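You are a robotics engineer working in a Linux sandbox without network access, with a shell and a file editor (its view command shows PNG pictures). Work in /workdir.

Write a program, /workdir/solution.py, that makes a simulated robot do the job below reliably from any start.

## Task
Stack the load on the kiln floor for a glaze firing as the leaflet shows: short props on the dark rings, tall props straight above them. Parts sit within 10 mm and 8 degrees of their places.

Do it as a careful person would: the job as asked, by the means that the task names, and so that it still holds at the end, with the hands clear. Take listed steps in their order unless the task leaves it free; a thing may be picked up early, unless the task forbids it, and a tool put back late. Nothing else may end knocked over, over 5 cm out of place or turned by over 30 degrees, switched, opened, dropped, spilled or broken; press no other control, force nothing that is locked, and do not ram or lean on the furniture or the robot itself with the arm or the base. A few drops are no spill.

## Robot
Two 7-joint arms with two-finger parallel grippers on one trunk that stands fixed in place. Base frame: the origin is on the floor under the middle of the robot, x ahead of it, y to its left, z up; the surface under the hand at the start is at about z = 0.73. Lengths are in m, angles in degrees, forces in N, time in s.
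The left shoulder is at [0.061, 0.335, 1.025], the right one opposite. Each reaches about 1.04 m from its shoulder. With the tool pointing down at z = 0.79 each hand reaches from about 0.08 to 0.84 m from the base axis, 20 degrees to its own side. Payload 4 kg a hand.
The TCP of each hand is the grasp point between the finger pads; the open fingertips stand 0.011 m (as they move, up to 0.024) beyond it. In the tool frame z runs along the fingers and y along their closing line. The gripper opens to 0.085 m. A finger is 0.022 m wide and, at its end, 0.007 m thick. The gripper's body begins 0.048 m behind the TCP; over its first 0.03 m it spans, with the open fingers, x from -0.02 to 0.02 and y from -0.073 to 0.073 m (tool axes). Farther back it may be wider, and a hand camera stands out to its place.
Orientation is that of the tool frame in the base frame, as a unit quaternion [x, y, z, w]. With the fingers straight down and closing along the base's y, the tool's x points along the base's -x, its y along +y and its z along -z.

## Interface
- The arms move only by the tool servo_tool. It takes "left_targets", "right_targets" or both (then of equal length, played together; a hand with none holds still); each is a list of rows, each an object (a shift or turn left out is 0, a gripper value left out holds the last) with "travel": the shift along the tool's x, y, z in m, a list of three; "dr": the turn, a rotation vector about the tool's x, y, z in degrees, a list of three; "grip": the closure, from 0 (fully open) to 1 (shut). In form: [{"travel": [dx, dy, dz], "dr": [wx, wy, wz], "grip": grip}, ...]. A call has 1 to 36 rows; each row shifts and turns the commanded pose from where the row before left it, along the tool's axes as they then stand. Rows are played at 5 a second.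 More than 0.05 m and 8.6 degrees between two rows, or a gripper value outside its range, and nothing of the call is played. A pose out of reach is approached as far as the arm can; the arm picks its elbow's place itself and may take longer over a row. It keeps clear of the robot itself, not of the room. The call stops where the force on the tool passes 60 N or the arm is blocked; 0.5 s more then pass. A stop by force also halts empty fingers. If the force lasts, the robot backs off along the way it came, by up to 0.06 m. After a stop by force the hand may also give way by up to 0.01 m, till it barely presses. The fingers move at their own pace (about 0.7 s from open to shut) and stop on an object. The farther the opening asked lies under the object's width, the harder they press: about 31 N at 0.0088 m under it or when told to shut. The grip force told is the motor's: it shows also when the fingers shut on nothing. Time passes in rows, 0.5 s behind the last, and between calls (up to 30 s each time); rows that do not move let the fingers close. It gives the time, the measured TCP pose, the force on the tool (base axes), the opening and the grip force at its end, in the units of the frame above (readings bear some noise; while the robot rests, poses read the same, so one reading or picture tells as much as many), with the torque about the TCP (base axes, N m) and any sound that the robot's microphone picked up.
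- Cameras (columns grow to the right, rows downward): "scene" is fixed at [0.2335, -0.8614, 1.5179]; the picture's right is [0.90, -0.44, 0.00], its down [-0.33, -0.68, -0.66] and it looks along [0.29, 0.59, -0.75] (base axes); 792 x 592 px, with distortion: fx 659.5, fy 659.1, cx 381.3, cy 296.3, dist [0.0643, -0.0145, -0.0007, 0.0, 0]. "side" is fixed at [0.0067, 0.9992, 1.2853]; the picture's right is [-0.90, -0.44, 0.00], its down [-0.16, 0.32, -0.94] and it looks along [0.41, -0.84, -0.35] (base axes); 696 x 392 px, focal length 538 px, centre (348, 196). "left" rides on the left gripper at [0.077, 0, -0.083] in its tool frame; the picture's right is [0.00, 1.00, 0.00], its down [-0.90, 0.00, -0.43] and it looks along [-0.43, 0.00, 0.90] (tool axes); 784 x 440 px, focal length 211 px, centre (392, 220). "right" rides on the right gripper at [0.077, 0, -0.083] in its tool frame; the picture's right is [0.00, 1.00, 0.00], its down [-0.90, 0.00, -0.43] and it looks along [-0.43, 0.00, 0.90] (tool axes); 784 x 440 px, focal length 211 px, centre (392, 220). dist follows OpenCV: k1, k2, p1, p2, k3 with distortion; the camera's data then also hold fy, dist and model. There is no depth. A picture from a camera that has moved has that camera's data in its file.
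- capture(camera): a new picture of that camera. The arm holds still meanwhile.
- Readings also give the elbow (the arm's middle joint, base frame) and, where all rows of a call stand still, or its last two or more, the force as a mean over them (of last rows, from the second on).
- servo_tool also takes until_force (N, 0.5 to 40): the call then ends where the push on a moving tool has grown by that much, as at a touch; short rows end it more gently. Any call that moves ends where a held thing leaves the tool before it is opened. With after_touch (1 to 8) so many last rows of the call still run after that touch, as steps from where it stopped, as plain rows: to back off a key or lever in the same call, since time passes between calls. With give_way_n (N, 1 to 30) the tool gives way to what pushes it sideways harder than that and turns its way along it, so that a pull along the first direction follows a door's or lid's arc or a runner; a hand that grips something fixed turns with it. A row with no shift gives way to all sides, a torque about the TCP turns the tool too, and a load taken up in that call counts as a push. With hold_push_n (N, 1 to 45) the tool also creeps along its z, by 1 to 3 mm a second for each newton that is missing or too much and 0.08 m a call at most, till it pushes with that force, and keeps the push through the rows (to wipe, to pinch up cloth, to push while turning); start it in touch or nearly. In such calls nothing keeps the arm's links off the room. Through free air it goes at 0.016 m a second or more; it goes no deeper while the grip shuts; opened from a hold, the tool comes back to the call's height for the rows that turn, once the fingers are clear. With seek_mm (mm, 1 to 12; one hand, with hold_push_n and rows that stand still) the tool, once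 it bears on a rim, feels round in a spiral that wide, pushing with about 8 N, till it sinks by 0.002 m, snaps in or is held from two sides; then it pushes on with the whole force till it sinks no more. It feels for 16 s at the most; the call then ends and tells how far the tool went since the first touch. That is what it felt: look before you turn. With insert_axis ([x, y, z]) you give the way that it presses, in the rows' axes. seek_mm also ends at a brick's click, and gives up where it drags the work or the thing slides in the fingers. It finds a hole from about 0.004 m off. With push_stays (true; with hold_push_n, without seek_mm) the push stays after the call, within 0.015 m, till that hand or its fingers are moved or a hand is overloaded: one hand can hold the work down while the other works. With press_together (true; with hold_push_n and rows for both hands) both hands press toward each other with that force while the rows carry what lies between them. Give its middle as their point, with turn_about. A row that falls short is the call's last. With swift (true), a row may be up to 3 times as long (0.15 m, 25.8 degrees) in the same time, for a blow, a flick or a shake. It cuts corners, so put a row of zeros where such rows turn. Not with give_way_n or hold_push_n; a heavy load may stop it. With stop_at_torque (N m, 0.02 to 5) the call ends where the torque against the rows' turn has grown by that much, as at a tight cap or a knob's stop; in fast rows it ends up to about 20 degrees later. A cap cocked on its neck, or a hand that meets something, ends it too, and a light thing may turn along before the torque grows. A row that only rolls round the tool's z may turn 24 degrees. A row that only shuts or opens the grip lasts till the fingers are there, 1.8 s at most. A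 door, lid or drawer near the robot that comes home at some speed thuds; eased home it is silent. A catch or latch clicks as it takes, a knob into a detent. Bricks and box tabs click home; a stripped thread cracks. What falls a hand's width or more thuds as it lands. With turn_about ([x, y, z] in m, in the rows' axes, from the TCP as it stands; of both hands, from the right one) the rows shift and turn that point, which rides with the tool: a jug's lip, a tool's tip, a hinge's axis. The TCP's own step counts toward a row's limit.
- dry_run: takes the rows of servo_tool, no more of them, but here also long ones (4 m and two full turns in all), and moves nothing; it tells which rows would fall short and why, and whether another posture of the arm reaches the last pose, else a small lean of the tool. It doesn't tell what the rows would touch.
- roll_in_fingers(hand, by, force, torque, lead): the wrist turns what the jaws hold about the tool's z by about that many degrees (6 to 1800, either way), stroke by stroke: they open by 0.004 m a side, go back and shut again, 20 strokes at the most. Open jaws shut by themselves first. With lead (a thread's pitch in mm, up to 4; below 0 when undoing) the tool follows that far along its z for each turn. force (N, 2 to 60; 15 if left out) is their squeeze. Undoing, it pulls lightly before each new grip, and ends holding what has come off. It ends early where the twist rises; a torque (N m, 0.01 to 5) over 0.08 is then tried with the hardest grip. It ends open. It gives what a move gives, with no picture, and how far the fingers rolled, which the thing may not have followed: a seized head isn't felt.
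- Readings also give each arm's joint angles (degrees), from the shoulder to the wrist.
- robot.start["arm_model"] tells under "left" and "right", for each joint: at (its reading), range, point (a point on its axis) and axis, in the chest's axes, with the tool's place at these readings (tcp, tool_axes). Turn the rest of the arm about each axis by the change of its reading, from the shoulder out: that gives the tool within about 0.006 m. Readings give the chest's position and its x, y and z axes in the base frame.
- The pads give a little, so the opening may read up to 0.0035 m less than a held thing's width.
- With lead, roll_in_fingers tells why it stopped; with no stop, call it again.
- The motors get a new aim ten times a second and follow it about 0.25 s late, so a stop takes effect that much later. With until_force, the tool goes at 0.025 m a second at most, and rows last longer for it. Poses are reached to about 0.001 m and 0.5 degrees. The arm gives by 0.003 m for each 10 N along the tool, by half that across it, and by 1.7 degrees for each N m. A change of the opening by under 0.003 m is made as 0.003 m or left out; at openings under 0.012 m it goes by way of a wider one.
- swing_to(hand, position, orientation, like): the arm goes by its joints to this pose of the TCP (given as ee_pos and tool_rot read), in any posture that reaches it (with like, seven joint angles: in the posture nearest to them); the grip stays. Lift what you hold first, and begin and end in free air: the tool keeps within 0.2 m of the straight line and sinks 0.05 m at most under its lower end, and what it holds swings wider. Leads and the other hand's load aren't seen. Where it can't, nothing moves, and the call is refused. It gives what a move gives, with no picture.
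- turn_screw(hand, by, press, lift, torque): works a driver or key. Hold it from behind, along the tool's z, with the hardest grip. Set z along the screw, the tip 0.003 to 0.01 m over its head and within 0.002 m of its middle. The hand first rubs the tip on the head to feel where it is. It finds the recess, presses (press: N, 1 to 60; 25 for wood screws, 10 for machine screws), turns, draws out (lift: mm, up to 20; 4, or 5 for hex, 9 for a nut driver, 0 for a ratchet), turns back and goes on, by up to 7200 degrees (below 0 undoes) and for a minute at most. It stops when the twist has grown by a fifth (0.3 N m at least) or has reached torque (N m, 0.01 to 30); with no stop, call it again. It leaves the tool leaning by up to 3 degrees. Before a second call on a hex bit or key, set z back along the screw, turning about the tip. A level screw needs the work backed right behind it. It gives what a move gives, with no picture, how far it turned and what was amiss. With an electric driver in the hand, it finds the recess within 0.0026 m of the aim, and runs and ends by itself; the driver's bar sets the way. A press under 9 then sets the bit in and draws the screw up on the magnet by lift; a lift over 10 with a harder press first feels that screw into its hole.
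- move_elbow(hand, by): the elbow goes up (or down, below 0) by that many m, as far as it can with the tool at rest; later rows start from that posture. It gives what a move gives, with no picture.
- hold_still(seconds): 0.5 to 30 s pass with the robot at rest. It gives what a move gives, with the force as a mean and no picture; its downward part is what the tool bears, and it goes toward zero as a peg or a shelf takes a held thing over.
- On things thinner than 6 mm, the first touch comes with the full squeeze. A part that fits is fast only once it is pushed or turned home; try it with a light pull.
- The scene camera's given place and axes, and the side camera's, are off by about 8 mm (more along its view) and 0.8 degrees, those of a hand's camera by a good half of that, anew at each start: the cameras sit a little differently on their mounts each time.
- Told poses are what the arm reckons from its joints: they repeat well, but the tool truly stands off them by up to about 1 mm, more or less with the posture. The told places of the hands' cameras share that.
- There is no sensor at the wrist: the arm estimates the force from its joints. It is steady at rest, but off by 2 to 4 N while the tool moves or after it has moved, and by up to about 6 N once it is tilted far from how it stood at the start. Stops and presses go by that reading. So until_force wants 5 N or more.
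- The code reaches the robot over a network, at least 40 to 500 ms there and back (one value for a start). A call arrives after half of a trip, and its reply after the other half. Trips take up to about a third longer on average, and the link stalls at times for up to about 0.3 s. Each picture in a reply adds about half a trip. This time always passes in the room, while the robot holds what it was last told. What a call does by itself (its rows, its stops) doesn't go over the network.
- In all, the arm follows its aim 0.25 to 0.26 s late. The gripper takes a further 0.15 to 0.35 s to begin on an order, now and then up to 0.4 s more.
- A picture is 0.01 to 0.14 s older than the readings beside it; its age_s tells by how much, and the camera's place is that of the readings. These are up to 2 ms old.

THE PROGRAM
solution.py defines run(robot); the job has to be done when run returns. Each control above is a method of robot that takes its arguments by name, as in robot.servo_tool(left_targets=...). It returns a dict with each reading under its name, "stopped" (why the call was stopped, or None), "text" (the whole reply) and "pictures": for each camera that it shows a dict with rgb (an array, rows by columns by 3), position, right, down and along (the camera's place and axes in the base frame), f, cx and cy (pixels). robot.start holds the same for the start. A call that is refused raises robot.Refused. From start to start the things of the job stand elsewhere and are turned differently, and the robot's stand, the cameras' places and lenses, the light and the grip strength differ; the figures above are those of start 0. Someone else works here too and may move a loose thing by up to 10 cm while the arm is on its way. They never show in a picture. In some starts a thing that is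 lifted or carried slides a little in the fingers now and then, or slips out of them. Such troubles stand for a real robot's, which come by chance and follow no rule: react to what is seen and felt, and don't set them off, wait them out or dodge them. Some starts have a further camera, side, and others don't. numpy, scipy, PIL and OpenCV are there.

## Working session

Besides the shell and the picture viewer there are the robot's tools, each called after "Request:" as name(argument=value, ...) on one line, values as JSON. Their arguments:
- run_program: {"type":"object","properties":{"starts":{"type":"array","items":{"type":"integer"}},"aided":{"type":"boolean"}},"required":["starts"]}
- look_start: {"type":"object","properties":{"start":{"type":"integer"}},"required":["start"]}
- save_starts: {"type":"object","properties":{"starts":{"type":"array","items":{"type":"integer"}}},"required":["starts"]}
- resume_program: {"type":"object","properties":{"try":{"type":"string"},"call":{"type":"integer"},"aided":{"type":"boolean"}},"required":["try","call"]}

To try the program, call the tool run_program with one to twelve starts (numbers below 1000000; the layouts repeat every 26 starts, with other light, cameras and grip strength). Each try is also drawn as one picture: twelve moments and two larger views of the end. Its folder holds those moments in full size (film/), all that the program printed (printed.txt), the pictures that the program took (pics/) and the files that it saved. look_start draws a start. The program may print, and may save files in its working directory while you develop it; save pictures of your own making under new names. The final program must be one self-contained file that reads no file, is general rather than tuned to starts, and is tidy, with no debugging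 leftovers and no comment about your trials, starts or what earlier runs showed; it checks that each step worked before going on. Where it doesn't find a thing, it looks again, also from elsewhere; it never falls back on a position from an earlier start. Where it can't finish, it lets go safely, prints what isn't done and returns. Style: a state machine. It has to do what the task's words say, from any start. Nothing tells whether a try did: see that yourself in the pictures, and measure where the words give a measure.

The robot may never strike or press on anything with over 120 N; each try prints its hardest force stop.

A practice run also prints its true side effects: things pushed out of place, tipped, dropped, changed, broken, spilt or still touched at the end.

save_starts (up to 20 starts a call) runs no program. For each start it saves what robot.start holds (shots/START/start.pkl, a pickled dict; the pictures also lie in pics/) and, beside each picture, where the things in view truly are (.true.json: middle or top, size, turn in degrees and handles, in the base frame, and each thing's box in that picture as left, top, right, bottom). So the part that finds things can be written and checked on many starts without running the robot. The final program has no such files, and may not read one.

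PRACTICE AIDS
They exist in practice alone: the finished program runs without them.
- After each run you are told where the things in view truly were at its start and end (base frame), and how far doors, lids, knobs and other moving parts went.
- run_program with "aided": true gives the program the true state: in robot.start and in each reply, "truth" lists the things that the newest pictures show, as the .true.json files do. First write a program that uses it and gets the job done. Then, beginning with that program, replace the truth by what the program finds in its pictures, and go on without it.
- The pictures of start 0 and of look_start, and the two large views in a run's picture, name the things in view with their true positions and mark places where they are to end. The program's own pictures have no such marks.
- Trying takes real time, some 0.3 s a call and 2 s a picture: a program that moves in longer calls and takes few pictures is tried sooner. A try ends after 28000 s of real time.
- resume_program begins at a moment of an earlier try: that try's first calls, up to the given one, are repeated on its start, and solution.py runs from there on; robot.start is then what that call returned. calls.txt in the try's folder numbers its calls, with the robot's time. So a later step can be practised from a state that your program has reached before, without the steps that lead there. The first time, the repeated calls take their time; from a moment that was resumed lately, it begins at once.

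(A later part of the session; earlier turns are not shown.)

```bash
cd /workdir && ls && wc -l src/*.py && cat src/10_geom.py src/20_shapes.py
```

```text
__pycache__
build.sh
dev
pics
runs
shots
solution.py
src
start0
view
  139 src/10_geom.py
  216 src/20_shapes.py
  253 src/30_vision.py
  231 src/35_scene.py
  146 src/40_arm.py
  213 src/50_planner.py
  534 src/60_job.py
 1732 total
"""Stacks a kiln load for a glaze firing, as the leaflet shows.

The hand cameras are calibrated on the kiln floor, and every part is found by fitting its outline
to pictures from several sides. A state machine then takes the leaflet's steps in their order.
Lengths are in metres and angles in degrees, but for the tables of sizes, which are in millimetres.
"""
import contextlib
import functools
import itertools
from collections import Counter
from dataclasses import dataclass
from enum import Enum, auto

import cv2
import numpy as np
from scipy.spatial import cKDTree
from scipy.spatial.transform import Rotation

MM = 1e-3
UP = np.array([0.0, 0.0, 1.0])
FLAT = np.array([1.0, 1.0, 0.0])
HAND_DOWN = np.diag([-1.0, 1.0, -1.0])
CAMERA_IN_TOOL = np.array([0.0769, 0.0, -0.083])
FULL_GAP = 0.085
AROUND = np.arange(0.0, 360, 15)


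# ---------------------------------------------------------------------------------------------
# Geometry
# ---------------------------------------------------------------------------------------------

def dot(a, b):
    return np.einsum("...i,...i->...", a, b)


def length(v):
    return np.sqrt(dot(v, v))


def unit(v):
    return v / np.maximum(length(v), 1e-12)[..., None]


def turn(vector):
    """Rotation matrix of a rotation vector in degrees."""
    return Rotation.from_rotvec(vector, degrees=True).as_matrix()


def turn_vector(R):
    return Rotation.from_matrix(R).as_rotvec(degrees=True)


def spin(yaw):
    return turn(np.multiply.outer(yaw, UP))


def angle(a, b):
    return np.degrees(np.arctan2(length(np.cross(a, b)), dot(a, b)))


def angle_about(a, b, axis):
    return np.degrees(np.arctan2(dot(np.cross(a, b), axis), dot(a, b)))


def tipping(a, b):
    """Rotation vector of the least turn that takes direction a to b."""
    return unit(np.cross(a, b)) * angle(a, b)[..., None]


def heading(v):
    return np.degrees(np.arctan2(v[..., 1], v[..., 0]))


def wrap(a, period=360.0):
    return (a + period / 2) % period - period / 2


def stairs(start, end):
    """Even steps of 35 mm at the most, to an end."""
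    return np.linspace(start, end, int(abs(end - start) / 0.035) + 2)[1:]


def tool_axes(yaw, lean=(0.0, 0.0, 0.0)):
    """The tool pointing down, turned about the vertical, then leant by a rotation vector."""
    return turn(lean) @ spin(yaw) @ HAND_DOWN


class Pose:
    """A rigid pose, or an array of them."""

    def __init__(self, p, R=np.eye(3)):
        p, R = np.asarray(p, float), np.asarray(R, float)
        count = np.broadcast_shapes(p.shape[:-1], R.shape[:-2])
        self.p, self.R = np.broadcast_to(p, count + (3,)), np.broadcast_to(R, count + (3, 3))

    def __matmul__(self, other):
        return Pose(self.p + dot(self.R, other.p[..., None, :]), self.R @ other.R)

    def __getitem__(self, index):
        return Pose(self.p[index], self.R[index])

    def __len__(self):
        return len(self.p)

    def __bool__(self):
        return True

    @staticmethod
    def join(poses):
        return Pose(np.concatenate([q.p.reshape(-1, 3) for q in poses]),
                    np.concatenate([q.R.reshape(-1, 3, 3) for q in poses]))

    @property
    def axis(self):
        return self.R[..., 2]

    def inverse(self):
        back = np.swapaxes(self.R, -1, -2)
        return Pose(-dot(back, self.p[..., None, :]), back)

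    def outer(self, points):
        """Own coordinates to base coordinates."""
        return points @ np.swapaxes(self.R, -1, -2) + self.p[..., None, :]

    def inner(self, points):
        return (points - self.p[..., None, :]) @ self.R

    def shifted(self, by):
        return Pose(self.p + by, self.R)

    def raised(self, by):
        return self.shifted(np.multiply.outer(by, UP))

    def spun(self, yaw):
        return self @ Pose(np.zeros(3), spin(yaw))

    def twist_to(self, other):
        """The angle between two orientations."""
        return np.degrees(np.arccos(np.clip(((self.R * other.R).sum((-1, -2)) - 1) / 2, -1, 1)))


# ---------------------------------------------------------------------------------------------
# Shapes. Each has its origin in the middle of its foot and its z upward.
# ---------------------------------------------------------------------------------------------

def marks(points, tangents, first, second, crease):
    """Points on an edge, with its direction, the normals of its two faces, and how well it shows
    where both faces are in view. A crease of 1 is a mark on the first face, and is seen only with it."""
    return np.concatenate(np.broadcast_arrays(points * MM, tangents, first, second, [crease] * 3), -1).reshape(-1, 5, 3)


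def circle(radius, middle, first, second, crease, count=None):
    """A level circle; its faces' normals are given as (outward, upward)."""
    count = count or max(10, round(1.2 * radius))
    out = spin(np.arange(count) * 360 / count)[..., 0]
    return marks(out * radius + middle, np.cross(UP, out), out * first[0] + UP * first[1],
                 out * second[0] + UP * second[1], crease)


def rim(corners, top, sides, crease, spacing):
    """The edges round a flat face; sides gives the normals of the faces that meet it."""
    found = []
    for a, b, side in zip(corners, np.roll(corners, -1, 0), sides):
        count = max(2, round(length(b - a) / spacing))
        found.append(marks(a + np.outer((np.arange(count) + 0.5) / count, b - a), unit(b - a), top, side, crease))
    return np.concatenate(found)


def rectangle(middle, wide, deep, spacing, crease=1.0, facing=1, outward=1):
    corners = middle + np.array([[-1, -1, 0], [1, -1, 0], [1, 1, 0], [-1, 1, 0]]) * [wide / 2, deep / 2, 0]
    return rim(corners, UP * facing, spin([-90, 0, 90, 180])[..., 0] * outward, crease, spacing)


def cone(middle, radius, top_radius, height):
    """The edges of a blunt three-sided cone, with a corner toward -y."""
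    out = spin([-90, 30, 150])[..., 0]
    foot, runs = middle + radius * out, UP * height - (radius - top_radius) * out
    faces = unit(np.cross(np.roll(foot, -1, 0) - foot, runs))
    along = np.array([[0.1], [0.3], [0.55], [0.85]])
    edges = [marks(foot[i] + along * runs[i], unit(runs[i]), faces[i - 1], faces[i], 0.0) for i in range(3)]
    return np.concatenate(edges + [rim(foot, UP, faces, 0.9, radius / 1.6)])


@dataclass
class Pinch:
    """How a part is held: at a height on its axis, with the fingertips a depth beyond that, and
    across a width in each of some directions (none for a round part)."""
    height: float
    depth: float
    widths: tuple
    directions: tuple = ()


class Shape:
    """What all shapes have. A colour is a hue in degrees, its tolerance, and a range of saturation;
    the shape has it up to some height."""
    period = 0
    reversible = False

    def __init__(self, name, colour, edges, hull, pinch):
        self.name, self.colour, self.edges, self.hull, self.pinch = name, colour, edges, hull * MM, pinch
        self.height = self.coloured = self.hull[:, 2].max()
        self.middle = UP * self.height / 2
        self.radius = length(self.hull - self.middle).max()

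    def outline(self, eye):
        """Points, tangents and weights of the edges that show from an eye, in own coordinates."""
        points, tangents, first, second, crease = np.swapaxes(self.edges, 0, 1)
        sight = unit(eye - points)
        one, other = np.clip(dot(sight, first) / 0.3, 0, 1), np.clip(dot(sight, second) / 0.3, 0, 1)
        weights = np.where(crease[:, 0] == 1, one, ((one > 0) ^ (other > 0)) + np.minimum(one, other) * crease[:, 0])
        weights = weights * np.sqrt(1 - np.minimum(dot(sight, tangents) ** 2, 1))
        return np.broadcast_to(points, one.shape + (3,)), np.broadcast_to(tangents, one.shape + (3,)), weights


class Turned(Shape):
    """A round part, from its outer profile as (radius, height) and the radius of its mouth."""
    CELL, SPAN = 0.25, 100

    def __init__(self, name, colour, profile, mouth, pinch, reversible=False):
        profile = np.array(profile, float)
        closed = np.vstack([[0, 0], profile, [0, profile[-1, 1]]])
        runs = np.diff(closed, axis=0)
        normals = unit(runs[:, ::-1] * [1, -1])
        edges, walls = [], []
        for (r, z), below, above in zip(profile, normals, normals[1:]):
            bend = np.degrees(np.arctan2(below[0] * above[1] - below[1] * above[0], dot(below, above)))
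            if bend > 0:
                edges.append(circle(r, UP * z, below, above, 0.5 * (bend > 60)))
        if mouth:
            edges.append(circle(mouth, UP * profile[-1, 1], (0, 1), (-1, 0), 1.0))
        if mouth and reversible:
            edges.append(circle(mouth, UP * 0, (0, -1), (-1, 0), 1.0))
        for start, run, normal in zip(closed, runs, normals):
            count = round(abs(run[1]) / 5.3)
            walls += [np.r_[(start + run * (i + 0.5) / count) * MM, normal] for i in range(count)]
        hull = np.concatenate([circle(r, UP * z, (0, 1), (0, 1), 0.0, 16)[:, 0] for r, z in profile]) / MM
        super().__init__(name, colour, np.concatenate(edges), hull, pinch)
        self.walls, self.reversible = np.repeat(walls, 2, 0), reversible
        section = np.zeros(np.int32(np.array([2, 1]) * self.SPAN / self.CELL), np.uint8)
        cv2.fillPoly(section, [np.int32((closed + [0, self.SPAN]) / self.CELL)], 1)
        outside, inside = (cv2.distanceTransform(m, cv2.DIST_L2, cv2.DIST_MASK_PRECISE) for m in (1 - section, section))
        self.table = (outside - inside) * self.CELL * MM

    def outline(self, eye):
        r, z, outward, upward = self.walls.T
        cosine = (r - upward * (eye[..., 2] - z) / outward) / np.maximum(length(eye[..., :2]), 1e-9)
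        a = np.arctan2(eye[..., 1], eye[..., 0]) + np.arccos(np.clip(cosine, -1, 1)) * (-1) ** np.arange(len(r))
        out = np.stack([np.cos(a), np.sin(a), 0 * a], -1)
        limbs = (out * r[:, None] + np.outer(z, UP), np.outer(outward, UP) - out * upward[:, None],
                 (np.abs(cosine) < 0.95) * np.sqrt(np.maximum(1 - cosine ** 2, 0)))
        return [np.concatenate(pair, a.ndim - 1) for pair in zip(super().outline(eye), limbs)]

    def distance(self, points):
        """Signed distance from the surface."""
        at = np.stack([points[..., 2] / MM + self.SPAN, length(points[..., :2]) / MM], -1) / self.CELL
        cell = np.clip(at, 0, np.array(self.table.shape) - 1).astype(int)
        return self.table[cell[..., 0], cell[..., 1]] + np.maximum(length(at - cell) - 2, 0) * self.CELL * MM


class Blocks(Shape):
    """A part made of boxes, less some holes, each as (middle, size). It looks the same after a
    turn by its period."""

    def __init__(self, name, colour, boxes, edges, period, holes=(), pinch=None, hull_steps=3):
        steps = np.linspace(-0.5, 0.5, hull_steps)
        signs = np.array(list(itertools.product(steps, steps, (-0.5, 0.5))))
        hull = np.concatenate([middle + signs * size for middle, size in boxes])
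        super().__init__(name, colour, np.concatenate(edges), hull, pinch)
        self.boxes, self.holes, self.period = np.array(boxes) * MM, np.array(holes) * MM, period

    def distance(self, points):
        def box(middle, size):
            beyond = np.abs(points - middle) - size / 2
            return length(np.maximum(beyond, 0)) + np.minimum(beyond.max(-1), 0)
        return np.max([np.min([box(*b) for b in self.boxes], 0)] + [-box(*h) for h in self.holes], 0)


PROP_SPOTS = ((-66, -47), (66, -47), (0, 47))
FRONT_SPOT, LEFT_SPOT, RIGHT_SPOT = (0, -42), (-58, 28), (58, 28)
RINGS = np.concatenate([circle(13, (*spot, 45), (0, 1), (0, 1), 1.0, 20) for spot in PROP_SPOTS])

TABLE = Blocks("table", None, [((0, 0, -20), (4000, 4000, 40))], [rectangle(UP * 0, 4000, 4000, 4000)], 90)
BOARD = Blocks("board", None, [((0, 0, 4.5), (328, 800, 9))], [rectangle(UP * 9, 328, 800, 25)], 180)
LEAFLET = Blocks("leaflet", None, [((0, 0, 6), (300, 420, 12))], [rectangle(UP * 12, 300, 420, 15)], 180)
FLOOR = Blocks("kiln floor", (44, 14, 0.1, 0.55), [((0, 0, 22.5), (220, 180, 45)), ((0, -97, 24), (60, 14, 24))],
               [rectangle(UP * 45, 215, 175, 14), RINGS], 360)
BATT = Blocks("batt", (40, 180, 0.0, 0.4), [((0, 0, 4.5), (170, 130, 9))],
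              [rectangle(UP * 9, 170, 130, 12)] + [rectangle((u, 0, 9), 24, 34, 9, outward=-1) for u in (-23, 23)], 180,
              holes=[((u, 0, 4.5), (24, 34, 90)) for u in (-23, 23)], pinch=Pinch(4.5, 10, (22, 22), (0, 180)), hull_steps=11)
BATTENS = Blocks("battens", None, [((u, 0, 4), (12, 119, 8)) for u in (-59.5, 59.5)],
                 [rectangle((u, 0, 8), 12, 119, 12) for u in (-59.5, 59.5)], 180)
CONE_PACK = Blocks("cone pack", (17, 4.5, 0.58, 0.85), [((0, 0, 6), (43, 19, 12))] + [((u, 0, 23.5), (1, 1, 23)) for u in (-13, 0, 13)],
                   [rectangle(UP * 11, 42.8, 19.4, 5, 0.3), rectangle(UP * 1.5, 42.8, 19.4, 5, 0.3, facing=-1)]
                   + [cone((u, 0, 12.3), 4.6, 1.6, 22.7) for u in (-13.1, 0, 13.1)],
                   360, pinch=Pinch(8, 5, (44, 44), (0, 180)))
CONE_PACK.coloured = 0.012
TAN = (33, 5, 0.47, 0.78)
BLUE = (215, 25, 0.09, 0.7)
SHORT_PROP = Turned("short prop", TAN, [(12.8, 0), (12.9, 42)], 4.4, Pinch(28, 14, (26,)), reversible=True)
TALL_PROP = Turned("tall prop", TAN, [(12.8, 0), (12.9, 62)], 4.4, Pinch(44, 14, (26,)), reversible=True)
DISH = Turned("salt dish", (8, 7, 0.33, 0.68), [(16, 0), (20.5, 7), (22, 25.8)], 18.1, Pinch(20, 10, (44,)))
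EGG_CUP = Turned("egg cup", (42, 6, 0.6, 0.92), [(16.2, 0), (16, 4.3), (11.5, 10.3), (19.8, 23.4), (20.1, 41.8)], 16, Pinch(35, 10, (40,)))
TUMBLER = Turned("tumbler", (92, 28, 0.2, 0.6), [(16.2, 0), (17.9, 3.6), (20.1, 49.8)], 16, Pinch(40, 14, (39,)))
CUP = Turned("cup", (25, 5, 0.66, 0.95), [(15, 0), (20.8, 8.7), (22.1, 34)], 18, Pinch(28, 14, (44,)))
DISC = Turned("disc", (22, 5, 0.6, 0.82), [(24, 0), (24.7, 9.9)], 0, Pinch(7, 4.6, (50,)), reversible=True)
JAR = Turned("jar", BLUE, [(19.2, 0), (23.8, 7.8), (24, 33.2), (20.3, 41.8)], 17.2, Pinch(28, 14, (48,)))
LID = Turned("lid", BLUE, [(13.6, 0), (16, 7), (23, 7), (23.2, 9.5), (7.5, 13.8), (7.6, 27.3)], 0, Pinch(23, 6, (15,)))
VASE = Turned("vase", (315, 32, 0.15, 0.5), [(15, 0), (20.4, 18), (20.4, 23), (11, 47), (12.2, 64)], 8.6, Pinch(58, 11, (24,)))


@dataclass(eq=False)
class Thing:
    shape: Shape
    pose: Pose

    @property
    def middle(self):
        return self.pose.p + self.pose.R @ self.shape.middle

    @property
    def top(self):
        return self.pose.outer(self.shape.hull)[:, 2].max()

    @property
    def tilt(self):
        return angle(self.pose.axis, UP)

    def distance(self, points):
        return self.shape.distance(self.pose.inner(points))

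    def reversed(self):
        """Its pose with the other end for its foot."""
        return self.pose @ Pose(2 * self.shape.middle, turn([180, 0, 0]))


def fingertip(gap):
    """How far beyond the TCP the fingertips stand at an opening."""
    return np.sqrt(0.0575 ** 2 - (gap / 2 - 0.0055) ** 2) - 0.033


def hand_parts(gap):
    """The hand at an opening, as groups of spheres (x, y, z, radius) in the tool frame."""
    def bar(xs, a, b, count):
        return np.array([(x, *q) for x in xs for q in np.linspace(a, b, count)]) * MM
    y, z = gap / MM / 2, fingertip(gap) / MM
    wide, narrow = (-9, -3, 3, 9), (-7, 7)
    finger = [np.vstack([bar(wide, (y + 2, z - 2, 2), (y + 2, z - 36, 2), 7), bar(wide, (y + 5, z - 2, 2), (y + 5, z - 6, 2), 2),
                         bar(wide, (y + 11, z - 10, 2), (y + 11, z - 36, 2), 5)]),
              np.vstack([bar(narrow, (y + 9, z - 44, 8), (y + 25, z - 51, 8), 3), bar(narrow, (y + 32, z - 58, 9), (63, -90, 9), 5)]),
              bar((-12, 0, 12), (y + 8, z - 50, 8), (13, -80, 8), 5)]
    body = [bar((-10, 10), (-20, -65, 17), (20, -65, 17), 3), bar((0,), (-18, -92, 34), (18, -92, 34), 2),
            bar((0,), (0, -125, 50), (0, -320, 56), 7), bar((-42,), (-8, -98, 20), (8, -98, 20), 2),
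            bar((58, 83), (0, -99, 26), (0, -99, 26), 1), bar((62,), (-28, -155, 32), (28, -155, 32), 3)]
    return finger + [part * [1, -1, 1, 1] for part in finger] + body
```

```bash
cd /workdir && cat src/30_vision.py src/35_scene.py
```

```text
# ---------------------------------------------------------------------------------------------
# Seeing
# ---------------------------------------------------------------------------------------------

def sample(image, pixels, method=cv2.INTER_LINEAR):
    """The image at these pixels; zero outside it."""
    flat = np.clip(pixels, -9, 9999).reshape(-1, 2).astype(np.float32)
    rows = np.resize(flat, (len(flat) // 256 + 1, 256, 2))
    return cv2.remap(image, rows, None, method).reshape((-1,) + image.shape[2:])[:len(flat)].reshape(
        pixels.shape[:-1] + image.shape[2:])


def doubled(v):
    """Cosine and sine of twice a direction's angle, so that opposite directions are the same."""
    x, y = v[..., 0], v[..., 1]
    return np.stack([x * x - y * y, 2 * x * y], -1) / np.maximum(x * x + y * y, 1e-18)[..., None]


def colour_match(hsv, colour):
    """From 0 to 1."""
    hue, tolerance, least, most = colour
    off = np.abs(wrap(hsv[..., 0] - hue)) / tolerance
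    return np.clip(np.minimum(2.5 - 1.5 * off, 1 + np.minimum(hsv[..., 1] - least, most - hsv[..., 1]) / 0.06), 0, 1)


class View:
    """A picture from a hand's camera, with its edges and colours worked out."""

    def __init__(self, arm, picture):
        self.arm, self.tool, self.gap = arm, arm.pose, arm.gap
        axes = np.transpose([picture["right"], picture["down"], picture["along"]])
        self.told = Pose(picture["position"], Rotation.from_matrix(axes).as_matrix())
        self.f, self.centre = picture["f"], np.array([picture["cx"], picture["cy"]]) - 0.5
        image = cv2.GaussianBlur(picture["rgb"].astype(np.float32), (0, 0), 0.8)
        self.grey = image.mean(-1)
        self.hsv = cv2.cvtColor(cv2.GaussianBlur(image, (0, 0), 1.0), cv2.COLOR_RGB2HSV)[..., :2].copy()
        light = cv2.GaussianBlur(self.grey, (0, 0), 3)[..., None] + 30
        gx, gy = (cv2.Sobel(image, -1, *order, scale=1 / 8) / light for order in ((1, 0), (0, 1)))
        power = dot(gx, gx) + dot(gy, gy)
        self.faint = max(0.012, 2 * float(np.sqrt(np.median(power))))
        self.tensor = np.dstack([dot(gx, gx) - dot(gy, gy), 2 * dot(gx, gy)])
        field = cv2.GaussianBlur(self.tensor / (power[..., None] + (1.5 * self.faint) ** 2), (0, 0), 1.0)
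        self.busy = cv2.blur(length(field), (51, 51)) - length(cv2.blur(field, (51, 51)))
        self.mount()
        self.open = self.past_fingers()
        self.field = np.dstack([field * self.open[..., None], self.open])

    def mount(self):
        """Takes over the arm's calibration."""
        self.camera = self.told.shifted(self.arm.offset) @ Pose(self.arm.mount[:3], turn(self.arm.mount[3:]))

    def past_fingers(self):
        """A mask of the pixels that the fingers leave open."""
        mask = np.ones(self.grey.shape, np.uint8)
        round_about = spin(np.arange(0, 360, 45))[:, :2, 0]
        for spheres in hand_parts(self.gap)[:7]:
            pixels, depth = self.project(self.tool.outer(spheres[:, :3]))
            ring = pixels[:, None] + round_about * (self.f * spheres[:, 3] / depth + 2)[:, None, None]
            cv2.fillConvexPoly(mask, cv2.convexHull(np.int32(ring.reshape(-1, 2))), 0)
        mask[[0, 1, -2, -1]] = mask[:, [0, 1, -2, -1]] = 0
        return mask

    def project(self, points):
        local = self.camera.inner(points.reshape(-1, 3)).reshape(points.shape)
        depth = np.maximum(local[..., 2], 0.005)
        return local[..., :2] / depth[..., None] * self.f + self.centre, depth

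    def slant(self, point):
        return angle(point - self.camera.p, self.camera.axis)

    def sees(self, points):
        return sample(self.open, self.project(points)[0], cv2.INTER_NEAREST) > 0

    def across(self, points, tangents, steps):
        """Pixels at these steps across each edge, and how fast a shift of its point moves it that way."""
        pixels, depth = self.project(points)
        side = unit(np.cross(points - self.camera.p, tangents))
        normal = (side @ self.camera.R)[:, :2]
        gain = side * (self.f / depth / np.maximum(length(normal), 0.1))[:, None]
        return pixels[:, None] + steps[:, None] * unit(normal)[:, None], normal, gain

    def edges(self, points, tangents, width, dark_lines=False):
        """For each point: its gain, the pixels to the likeliest edge within a width, and how sure that is."""
        steps = np.arange(-width - 1, width + 1.1, 0.5)
        pixels, normal, gain = self.across(points, tangents, steps)
        if dark_lines:
            apart = 2 * unit(normal)[:, None]
            a, b, c = (sample(self.grey, pixels + k * apart, cv2.INTER_CUBIC) for k in (-1, 0, 1))
            response = np.maximum((a + c) / 2 - b, 0) / (b + 30) / 2
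        else:
            response = np.sqrt(np.maximum(dot(sample(self.tensor, pixels, cv2.INTER_CUBIC), doubled(normal)[:, None]), 0))
        before, here, after = response[:, :-2], response[:, 1:-1], response[:, 2:]
        sure = (here >= before) * (here > after) * here ** 2 / (here ** 2 + self.faint ** 2)
        best = np.arange(len(here)), np.argmax(sure * here ** 0.3 * np.exp(-0.5 * (steps[1:-1] / width) ** 2), 1)
        bend = np.maximum(2 * here - before - after, 1e-9)[best]
        return gain, steps[1:-1][best[1]] + 0.25 * np.clip((after - before)[best] / bend, -1, 1), sure[best]

    def unhidden(self, points, things):
        """Whether the camera sees these points past the fingers and these things."""
        seen, ray = self.sees(points), unit(self.camera.p - points)
        middle, sight = points.mean(0), unit(ray.mean(0))
        reach = length(points - middle).max()
        near = [t for t in things if length(np.cross(t.middle - middle, sight)) < t.shape.radius + reach]
        far = np.full(len(points), 0.002)
        for step in np.linspace(0.0015, 0.008, 12) if near else ():
            free = np.min([t.distance(points + ray * far[:, None]) for t in near], 0)
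            seen &= (free > -0.0006) | (far > length(self.camera.p - points))
            far += np.maximum(free, step)
        return seen

    def outline(self, thing, others):
        """The points, tangents and weights of a thing's edges that are in sight, and their share of all."""
        points, tangents, weights = thing.shape.outline(thing.pose.inner(self.camera.p[None]))
        points, tangents, weights = points[weights > 0], tangents[weights > 0], weights[weights > 0]
        seen = self.unhidden(thing.pose.outer(points), [thing] + others) if len(points) else weights > 0
        return points[seen], tangents[seen], weights[seen], weights[seen].sum() / max(weights.sum(), 1)

    def vents(self):
        """Pairs of rays to the middles of two oblong gaps in one plain, pale face."""
        plain = (length(self.tensor) < (2 * self.faint) ** 2) & (colour_match(self.hsv, BATT.colour) > 0.5)
        contours, tree = cv2.findContours(np.uint8(plain), cv2.RETR_CCOMP, cv2.CHAIN_APPROX_SIMPLE)
        gaps = []
        for index, contour in enumerate(contours):
            middle, sides, _ = cv2.minAreaRect(contour)
            if tree[0, index, 3] >= 0 and cv2.contourArea(contour) > max(120, 0.7 * np.prod(sides)):
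                gaps.append((tree[0, index, 3], np.r_[middle - self.centre, self.f], np.sqrt(np.prod(sides))))
        return [unit(np.array([a, b])) @ self.camera.R.T for (face, a, one), (same, b, other) in itertools.combinations(gaps, 2)
                if face == same and 0.9 * max(one, other) < length(b - a) < 2 * min(one, other)]

    def evidence(self, shape, poses, shifts):
        """For each pose and small shift of it: how much of the outline lies on edges, and how much is in view."""
        points, tangents, weights = shape.outline(poses.inner(self.camera.p[None]))
        keep = np.arange(len(poses))[:, None], np.argsort(-weights, 1)[:, :(weights > 0).sum(1).max()]
        local = self.camera.inverse() @ poses
        points, tangents = local.outer(points[keep]), tangents[keep] @ np.swapaxes(local.R, -1, -2)
        wanted = np.float32(np.dstack([doubled(np.cross(points, tangents)), points[..., 0] * 0]) * weights[keep][..., None])
        x, y, z = (np.float32(points[:, None, :, i]) + np.float32(shifts @ self.camera.R[:, i, None]) for i in range(3))
        zoom = np.float32(self.f) / np.maximum(z, 0.005)
        columns, rows = ((a * zoom + np.float32(c)).reshape(-1, a.shape[-1]) for a, c in zip((x, y), self.centre))
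        found = cv2.remap(self.field, columns, rows, cv2.INTER_LINEAR).reshape(x.shape + (3,))
        return np.einsum("pski,pki->ps", found, wanted, optimize=True), np.einsum("psk,pk->ps", found[..., 2], weights[keep])


@dataclass
class Sighting:
    """A thing as fitted to pictures: how well edges and colour bear it out, and how many whole
    outlines' worth of it was in sight."""
    thing: Thing
    edges: float
    colour: float
    shown: float

    @property
    def quality(self):
        return self.edges * min(1.0, 0.3 + self.colour)


def motions(shift, tilt, axes=np.eye(3)):
    """How far a fit may move a thing: rows of a shift in mm and a turn in degrees, on these axes."""
    return np.kron(np.eye(2), axes.T) * np.r_[np.multiply(shift, MM), tilt][:, None]


FREE = motions((15, 15, 8), (20, 20, 20))
SLIDING = motions((15, 15, 0), (0, 0, 15))


def fit(thing, views, others, loose=FREE, widths=(5, 3, 2, 1.5)):
    """Moves a thing, as far as it is loose, till its outline lies on the edges in the views."""
    shape, middle, moved, now = thing.shape, thing.middle, np.zeros(len(loose)), thing
    if not shape.period:
        loose = np.c_[loose[:, :3], loose[:, 3:] - np.outer(loose[:, 3:] @ thing.pose.axis, thing.pose.axis)]
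    for index, width in enumerate(widths):
        if index % 2 == 0:
            outlines = [(view, *view.outline(now, others)) for view in views]
            outlines = [o for o in outlines if o[4] > 0.15]
        if not outlines:
            return Sighting(thing, 0.0, 0.0, 0.0)
        slopes, offs, trust = [], [], []
        for view, points, tangents, weights, _ in outlines:
            points = now.pose.outer(points)
            gain, off, sure = view.edges(points, tangents @ now.pose.R.T, width)
            slopes.append(np.c_[gain, np.radians(np.cross(points - now.middle, gain))] @ loose.T)
            offs.append(off)
            trust.append(sure * weights)
        slopes, offs, trust = map(np.concatenate, (slopes, offs, trust))
        step = np.zeros(len(loose))
        for scale in np.linspace(width, max(width / 3, 0.6), 4):
            weighted = slopes.T * (trust / (1 + ((offs - slopes @ step) / scale) ** 2)) / max(1.0, width / 2) ** 2
            step = np.linalg.solve(weighted @ slopes + np.eye(len(loose)), weighted @ offs - moved)
        moved += step
        shift, twist = np.split(moved @ loose, 2)
        R = turn(twist) @ thing.pose.R
        now = Thing(shape, Pose(middle + shift - R @ shape.middle, R))
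    total = sum(o[3].sum() for o in outlines)
    edges = dot(trust, np.exp(-0.5 * (offs - slopes @ step) ** 2)) / (total + 3)
    colour = 1.0
    if shape.colour:
        matches = []
        for view, points, *_ in outlines:
            inside = 0.8 * points[points[:, 2] <= shape.coloured] + 0.1 * shape.coloured * UP
            matches.extend(colour_match(sample(view.hsv, view.project(now.pose.outer(inside))[0], cv2.INTER_NEAREST), shape.colour))
        colour = sum(matches) / max(len(matches), 1)
    return Sighting(now, edges, colour, sum(o[4] for o in outlines))


def evidence(shape, poses, shifts, views):
    """How well the outline lies on the edges in these views, for each pose (rows) and shift (columns)."""
    scores = []
    for some in np.array_split(shifts, len(shifts) // 150 + 1):
        found, shown = np.sum([view.evidence(shape, poses, some) for view in views], 0)
        scores.append(found / (shown + 10))
    return np.hstack(scores)


def grid(middle, reach, step):
    """Level points round a middle, as far as a reach in x and y."""
    x, y = np.meshgrid(*(np.arange(-far, far + step / 2, step) for far in reach))
    return middle + np.c_[x.ravel(), y.ravel(), 0 * x.ravel()]


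def best_fit(shape, places, turns, views, others, loose=FREE):
    """Searches all of these places and turns for a single thing."""
    scores = evidence(shape, Pose(places.mean(0), turns), places - places.mean(0), views)
    best = np.unravel_index(np.argsort(-scores.ravel())[:8], scores.shape)
    return max((fit(Thing(shape, Pose(places[j], turns[i])), views, others, loose, (8, 5, 3, 2, 1.5)) for i, j in zip(*best)),
               key=lambda sighting: sighting.quality)


def calibrate(floor, views):
    """Finds the floor and a camera's place on its mount together. Returns the misfit in pixels."""
    arm, prior = views[0].arm, np.array([0.05, 0.05, 0.05, 20] + [0.008] * 3 + [0.8] * 3) ** -2.0
    for width in (20, 14, 10, 7, 6, 4, 3, 2, 2):
        edges = RINGS if width < 7 else FLOOR.edges
        points, tangents = floor.pose.outer(edges[:, 0]), edges[:, 1] @ floor.pose.R.T
        slopes, offs, trust = [], [], []
        for view in views:
            gain, off, sure = view.edges(points, tangents, width, dark_lines=width < 7)
            slopes.append(np.c_[gain, np.radians(np.cross(points - floor.pose.p, gain))[:, 2],
                                -gain @ view.told.R, -np.radians(np.cross(points - view.camera.p, gain)) @ view.told.R])
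            offs.append(off)
            trust.append(sure * view.sees(points))
        slopes, offs, trust = map(np.concatenate, (slopes, offs, trust))
        step = np.zeros(len(prior))
        for scale in np.linspace(width, max(width / 4, 0.4), 5):
            weighted = slopes.T * (trust / (1 + ((offs - slopes @ step) / scale) ** 2)) / width ** 2
            step = np.linalg.solve(weighted @ slopes + np.diag(prior), weighted @ offs - prior * np.r_[np.zeros(4), arm.mount])
        floor.pose = Pose(floor.pose.p + step[:3], spin(step[3]) @ floor.pose.R)
        arm.mount = arm.mount + step[4:]
        for view in views:
            view.mount()
    return np.median(np.abs(offs)[trust > 0]) if trust.any() else np.inf


# ---------------------------------------------------------------------------------------------
# The things on the table
# ---------------------------------------------------------------------------------------------

CLOTH_COLOUR = (9, 8, 0.55, 1.0)
VENT_SPACING = 0.046
AMPLE_ROOM = 0.03


def attitudes(shape):
    """Ways in which a part may have come to rest."""
    around = spin(AROUND)
    if shape.period:
        return np.concatenate([around @ turn([roll, 0, 0]) for roll in (0, 90, -90)])
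    if shape.reversible:
        return np.concatenate([around[:1], around[:12] @ turn([0, 90, 0])])
    return np.concatenate([around[::every] @ turn([0, tilt, 0])
                           for tilt, every in ((0, 24), (28, 2), (90, 1), (145, 2), (180, 24))])


def nearest_views(point, views, count):
    around = point + 0.015 * spin(np.arange(0, 360, 90))[..., 0]
    return sorted((view for view in views if view.sees(around).sum() > 2),
                  key=lambda view: length(view.camera.p - point) * max(1, view.slant(point) / 45) ** 3)[:count]


def overlap(a, b):
    """How deep two things lie in each other."""
    if length(a.middle - b.middle) > a.shape.radius + b.shape.radius:
        return 0.0
    return -min(q.distance(p.pose.outer(np.vstack([p.shape.hull, p.shape.middle]))).min() for p, q in ((a, b), (b, a)))


def clash(a, b):
    """Whether two things can't both be where they seem."""
    return overlap(a, b) > 0.007 or (a.shape is b.shape and length(a.middle - b.middle) < a.shape.radius / 2)


class Scene:
    """Where everything was last seen."""

    def __init__(self, floor):
        self.floor, self.table = floor, Thing(TABLE, Pose(floor.pose.p - UP * BOARD.height))
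        self.board, self.fixed, self.parts = None, [self.table, floor], []
        self.clutter, self.hunches = np.zeros((0, 3)), []

    def things(self, *without):
        return [thing for thing in self.fixed + self.parts if thing not in without]

    def ground(self, points, without=()):
        """The height of the highest level top over or under each point."""
        heights = np.full(points.shape[:-1], self.table.pose.p[2])
        low, high = points.reshape(-1, 3).min(0), points.reshape(-1, 3).max(0)
        for thing in self.things(self.table, *without):
            beside = length(np.maximum(low - thing.middle, thing.middle - high).clip(0) * FLAT)
            if thing.tilt < 10 and beside < thing.shape.radius:
                top = thing.top
                over = thing.distance(points * FLAT + UP * (top - 0.002)) < 0
                heights[over] = np.maximum(heights[over], top)
        return heights

    def fall(self, shape, poses, without=()):
        """How far the part would sink from each of these poses."""
        hull = poses.outer(shape.hull)
        drawn_in = hull + 0.15 * (poses.outer(shape.middle[None]) - hull)
        return (hull[..., 2] - self.ground(drawn_in, without)).min(-1)

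    def over(self, thing):
        """The parts that reach into a thing or lie over it."""
        column = [Thing(thing.shape, thing.pose.raised(height)) for height in np.arange(0.005, 0.2, 0.005)]
        return [other for other in self.parts if other is not thing and other.middle[2] > thing.pose.outer(thing.shape.hull)[:, 2].min()
                and max(overlap(raised, other) for raised in column) > 0.002]

    def room(self, poses, spheres, things):
        """The least room, up to a limit, that these things and the clutter leave round spheres that
        ride on each pose. Fingertips may come closer to level tops, whose height is well known."""
        points = poses.outer(spheres[:, :3])
        count, points = points.shape[:-1], points.reshape(-1, 3)
        radii = np.broadcast_to(spheres[:, 3], count).ravel()
        rooms, reach = np.full(len(points), AMPLE_ROOM), radii + AMPLE_ROOM

        def near(corners):
            low, high = corners.min(0), corners.max(0)
            some = np.flatnonzero(points[:, 2] - reach < high[2])
            for i in (1, 0):
                some = some[np.abs(points[some, i] - (low[i] + high[i]) / 2) < (high[i] - low[i]) / 2 + reach[some]]
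            return some

        for thing in things:
            some = near(thing.pose.outer(thing.shape.hull))
            if len(some):
                scale = np.where((radii[some] < 0.003) & (thing.shape in (TABLE, BOARD, FLOOR, BATT)), 5, 1)
                rooms[some] = np.minimum(rooms[some], scale * (thing.distance(points[some]) - radii[some]))
        if len(self.clutter):
            some = near(self.clutter)
            apart = cKDTree(self.clutter).query(points[some], distance_upper_bound=reach.max())[0]
            rooms[some] = np.minimum(rooms[some], apart - radii[some])
        return rooms.reshape(count).min(-1)

    def find_fixtures(self, views):
        """Finds the board, the leaflet and heaps of cloth. Returns whether the first two were found."""
        middle = self.table.pose.p
        places = grid(middle, (0.1, 0.08), 0.007)
        board = best_fit(BOARD, places, spin(np.arange(-3.0, 4, 1.5)), views, [self.floor], SLIDING)
        places = grid(middle + [0.25, 0, 0.13], (0.09, 0.17), 0.009)
        leaflet = best_fit(LEAFLET, places, spin(np.arange(-15.0, 16, 3)) @ turn([0, -60, 0]), views, [])
        if min(board.quality, leaflet.quality) < 0.45:
            return False
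        self.board = board.thing
        self.fixed += [board.thing, leaflet.thing]
        cells = grid(middle, (0.45, 0.8), 0.012)
        cells = cells[self.board.distance(cells) > 0.02] + np.outer(np.arange(0.012, 0.14, 0.012), UP)[:, None]
        seen = np.array([view.sees(cells) for view in views])
        red = [colour_match(sample(view.hsv, view.project(cells)[0], cv2.INTER_NEAREST), CLOTH_COLOUR) for view in views]
        cells = cells[np.logical_and.accumulate((seen.sum(0) > 1) & ((seen * red).sum(0) > 0.7 * seen.sum(0)))]
        self.clutter = cells[cKDTree(cells).query_ball_point(cells, 0.05, return_length=True) > 45]
        return True

    def batt_sightings(self, views, places):
        """Fits of batts over these places, at any height and tilt, each begun from two vents in one view."""
        found, rolls = [], turn(np.outer(np.arange(-48, 49, 6), [1, 0, 0]))
        for view in views:
            for a, b in view.vents():
                b = np.outer(1 + length(b - a) * np.tan(np.radians(np.arange(-60, 61, 6))), b)
                middles = view.camera.p + (a + b) / 2 * VENT_SPACING / length(b - a)[:, None]
                turns = (turn(tipping((b - a) * FLAT, b - a)) @ spin(heading(b - a)))[:, None] @ rolls
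                poses = Pose.join([Pose(middles[:, None] - turns[..., 2] * BATT.height, turns)])
                for pose in poses[np.argsort(-evidence(BATT, poses, np.zeros((1, 3)), [view])[:, 0])[:2]]:
                    guess = fit(Thing(BATT, pose), [view], self.things(), FREE, (8, 5, 3, 2))
                    if guess.quality > 0.35 and length((places - guess.thing.middle) * FLAT).min() < 0.03:
                        found.append(fit(guess.thing, nearest_views(guess.thing.middle, views, 5), self.things(), FREE, (8, 5, 3, 2, 1.5)))
        return found

    def likely_places(self, shape, views, places):
        """Those of the places where the pictures have the shape's colour and edges in several directions."""
        inside = places + UP * min(shape.height / 2, 0.013)
        votes, weights = np.zeros((2, len(places)))
        for view in views:
            pixels = view.project(inside)[0]
            weight = sample(view.open, pixels, cv2.INTER_NEAREST) / length(places - view.camera.p) ** 4
            colour = cv2.blur(colour_match(view.hsv, shape.colour), (15, 15))
            votes += weight * sample(colour, pixels) * np.clip(sample(view.busy, pixels) / 0.06 - 0.3, 0, 1)
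            weights += weight
        return places[votes > 0.4 * weights + 1e-9]

    def sightings(self, shape, views, places, count):
        """The best few fits of a shape at these places."""
        places, turns = self.likely_places(shape, views, places), attitudes(shape)
        tiles, poses, scores = np.floor(places[:, :2] / 0.045), [], []
        resting = Pose(-(turns @ shape.middle) * FLAT, turns).raised(-(shape.hull @ turns[:, 2].T).min(0))
        for tile in np.unique(tiles, axis=0):
            here = places[(tiles == tile).all(1)]
            near = nearest_views(here.mean(0), views, 4)
            if near:
                table = evidence(shape, resting.shifted(here.mean(0)), here - here.mean(0), near)
                i, j = np.nonzero(table > 0.12)
                poses.append(resting[i].shifted(here[j]))
                scores.append(table[i, j])
        if not poses:
            return []
        poses, scores, found = Pose.join(poses), np.concatenate(scores), []
        middles = poses.outer(shape.middle[None])[:, 0]
        while len(found) < count and scores.max(initial=0) > 0.12:
            best = np.argmax(scores)
            apart = length(middles - middles[best])
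            alike = np.einsum("nij,ij->n", poses.R, poses.R[best]) > 2.8 if shape.period else angle(poses.axis, poses.axis[best]) < 22
            scores[alike & (apart < 0.014)] = 0
            scores[apart < 0.03] *= 0.8
            near = nearest_views(middles[best], views, 5)
            sighting = fit(Thing(shape, poses[best]), near, self.things())
            sighting.edges *= min(1, 0.35 / min((length(view.camera.p - middles[best]) for view in near), default=1))
            sighting.edges *= np.clip(1.4 - abs(self.fall(shape, sighting.thing.pose)) / 0.008, 0.3, 1)
            found.append(sighting)
        return found

    def find(self, shapes, views, places):
        """Searches for these parts, adds those it finds and returns their sightings. Keeps the other
        likely sightings as hunches."""
        shapes, added = list(shapes), []
        if len(self.clutter):
            places = places[cKDTree(self.clutter).query(places * FLAT + UP * (self.table.top + 0.012), distance_upper_bound=0.015)[0] > 0.015]

        def accept(found):
            for sighting in sorted(found, key=lambda s: -s.quality):
                thing = sighting.thing
                if (thing.shape in shapes and sighting.quality > 0.42 and sighting.shown > 1.2
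                        and not any(clash(thing, other) for other in self.things())):
                    shapes.remove(thing.shape)
                    self.parts.append(thing)
                    self.settle(thing, views)
                    added.append(sighting)
                elif sighting.quality > 0.25:
                    self.hunches.append(sighting)

        if BATT in shapes:
            accept(self.batt_sightings(views, places))
        places = places * FLAT + np.outer(self.ground(places), UP)
        accept([sighting for shape in set(shapes) - {BATT}
                for sighting in self.sightings(shape, views, places, 4 + 4 * shapes.count(shape))])
        near = [thing.distance(self.clutter) < 0.02 for thing in self.parts]
        self.clutter = self.clutter[~np.any(near, 0)] if near else self.clutter
        return added

    def hunch(self, shapes, searched):
        """The likeliest place for one of these shapes, away from places searched already, or None."""
        for sighting in sorted(self.hunches, key=lambda s: -s.quality):
            thing = sighting.thing
            if (thing.shape in shapes and all(length(thing.middle - point) > 0.06 for point in searched)
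                    and not any(clash(thing, other) for other in self.things())):
                return thing.middle
        return None

    def settle(self, thing, views):
        """Sets a part that looks upright quite level on what is under it, and fits it again.
        A batt that lies a little over the board does so on battens."""
        if thing.shape.reversible and thing.tilt > 120:
            thing.pose = thing.reversed()
        if thing.tilt > (2 if thing.shape is BATT else 9):
            return
        R = turn(tipping(thing.pose.axis, UP)) @ thing.pose.R
        thing.pose = Pose(thing.middle - R @ thing.shape.middle, R)
        under = Thing(BATTENS, thing.pose.raised(self.board.top - thing.pose.p[2]))
        if (thing.shape is BATT and abs(thing.pose.p[2] - under.top) < 0.004
                and all(length(other.middle - under.middle) > 0.17 for other in self.fixed if other.shape is BATTENS)):
            self.fixed.append(under)
        fall = self.fall(thing.shape, thing.pose, [thing] + [t for t in self.parts if t.middle[2] > thing.top])
        if abs(fall) < 0.004:
            thing.pose = thing.pose.raised(-fall)
        thing.pose = fit(thing, nearest_views(thing.middle, views, 4), self.things(thing), SLIDING, (3, 2, 1.5)).thing.pose
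```

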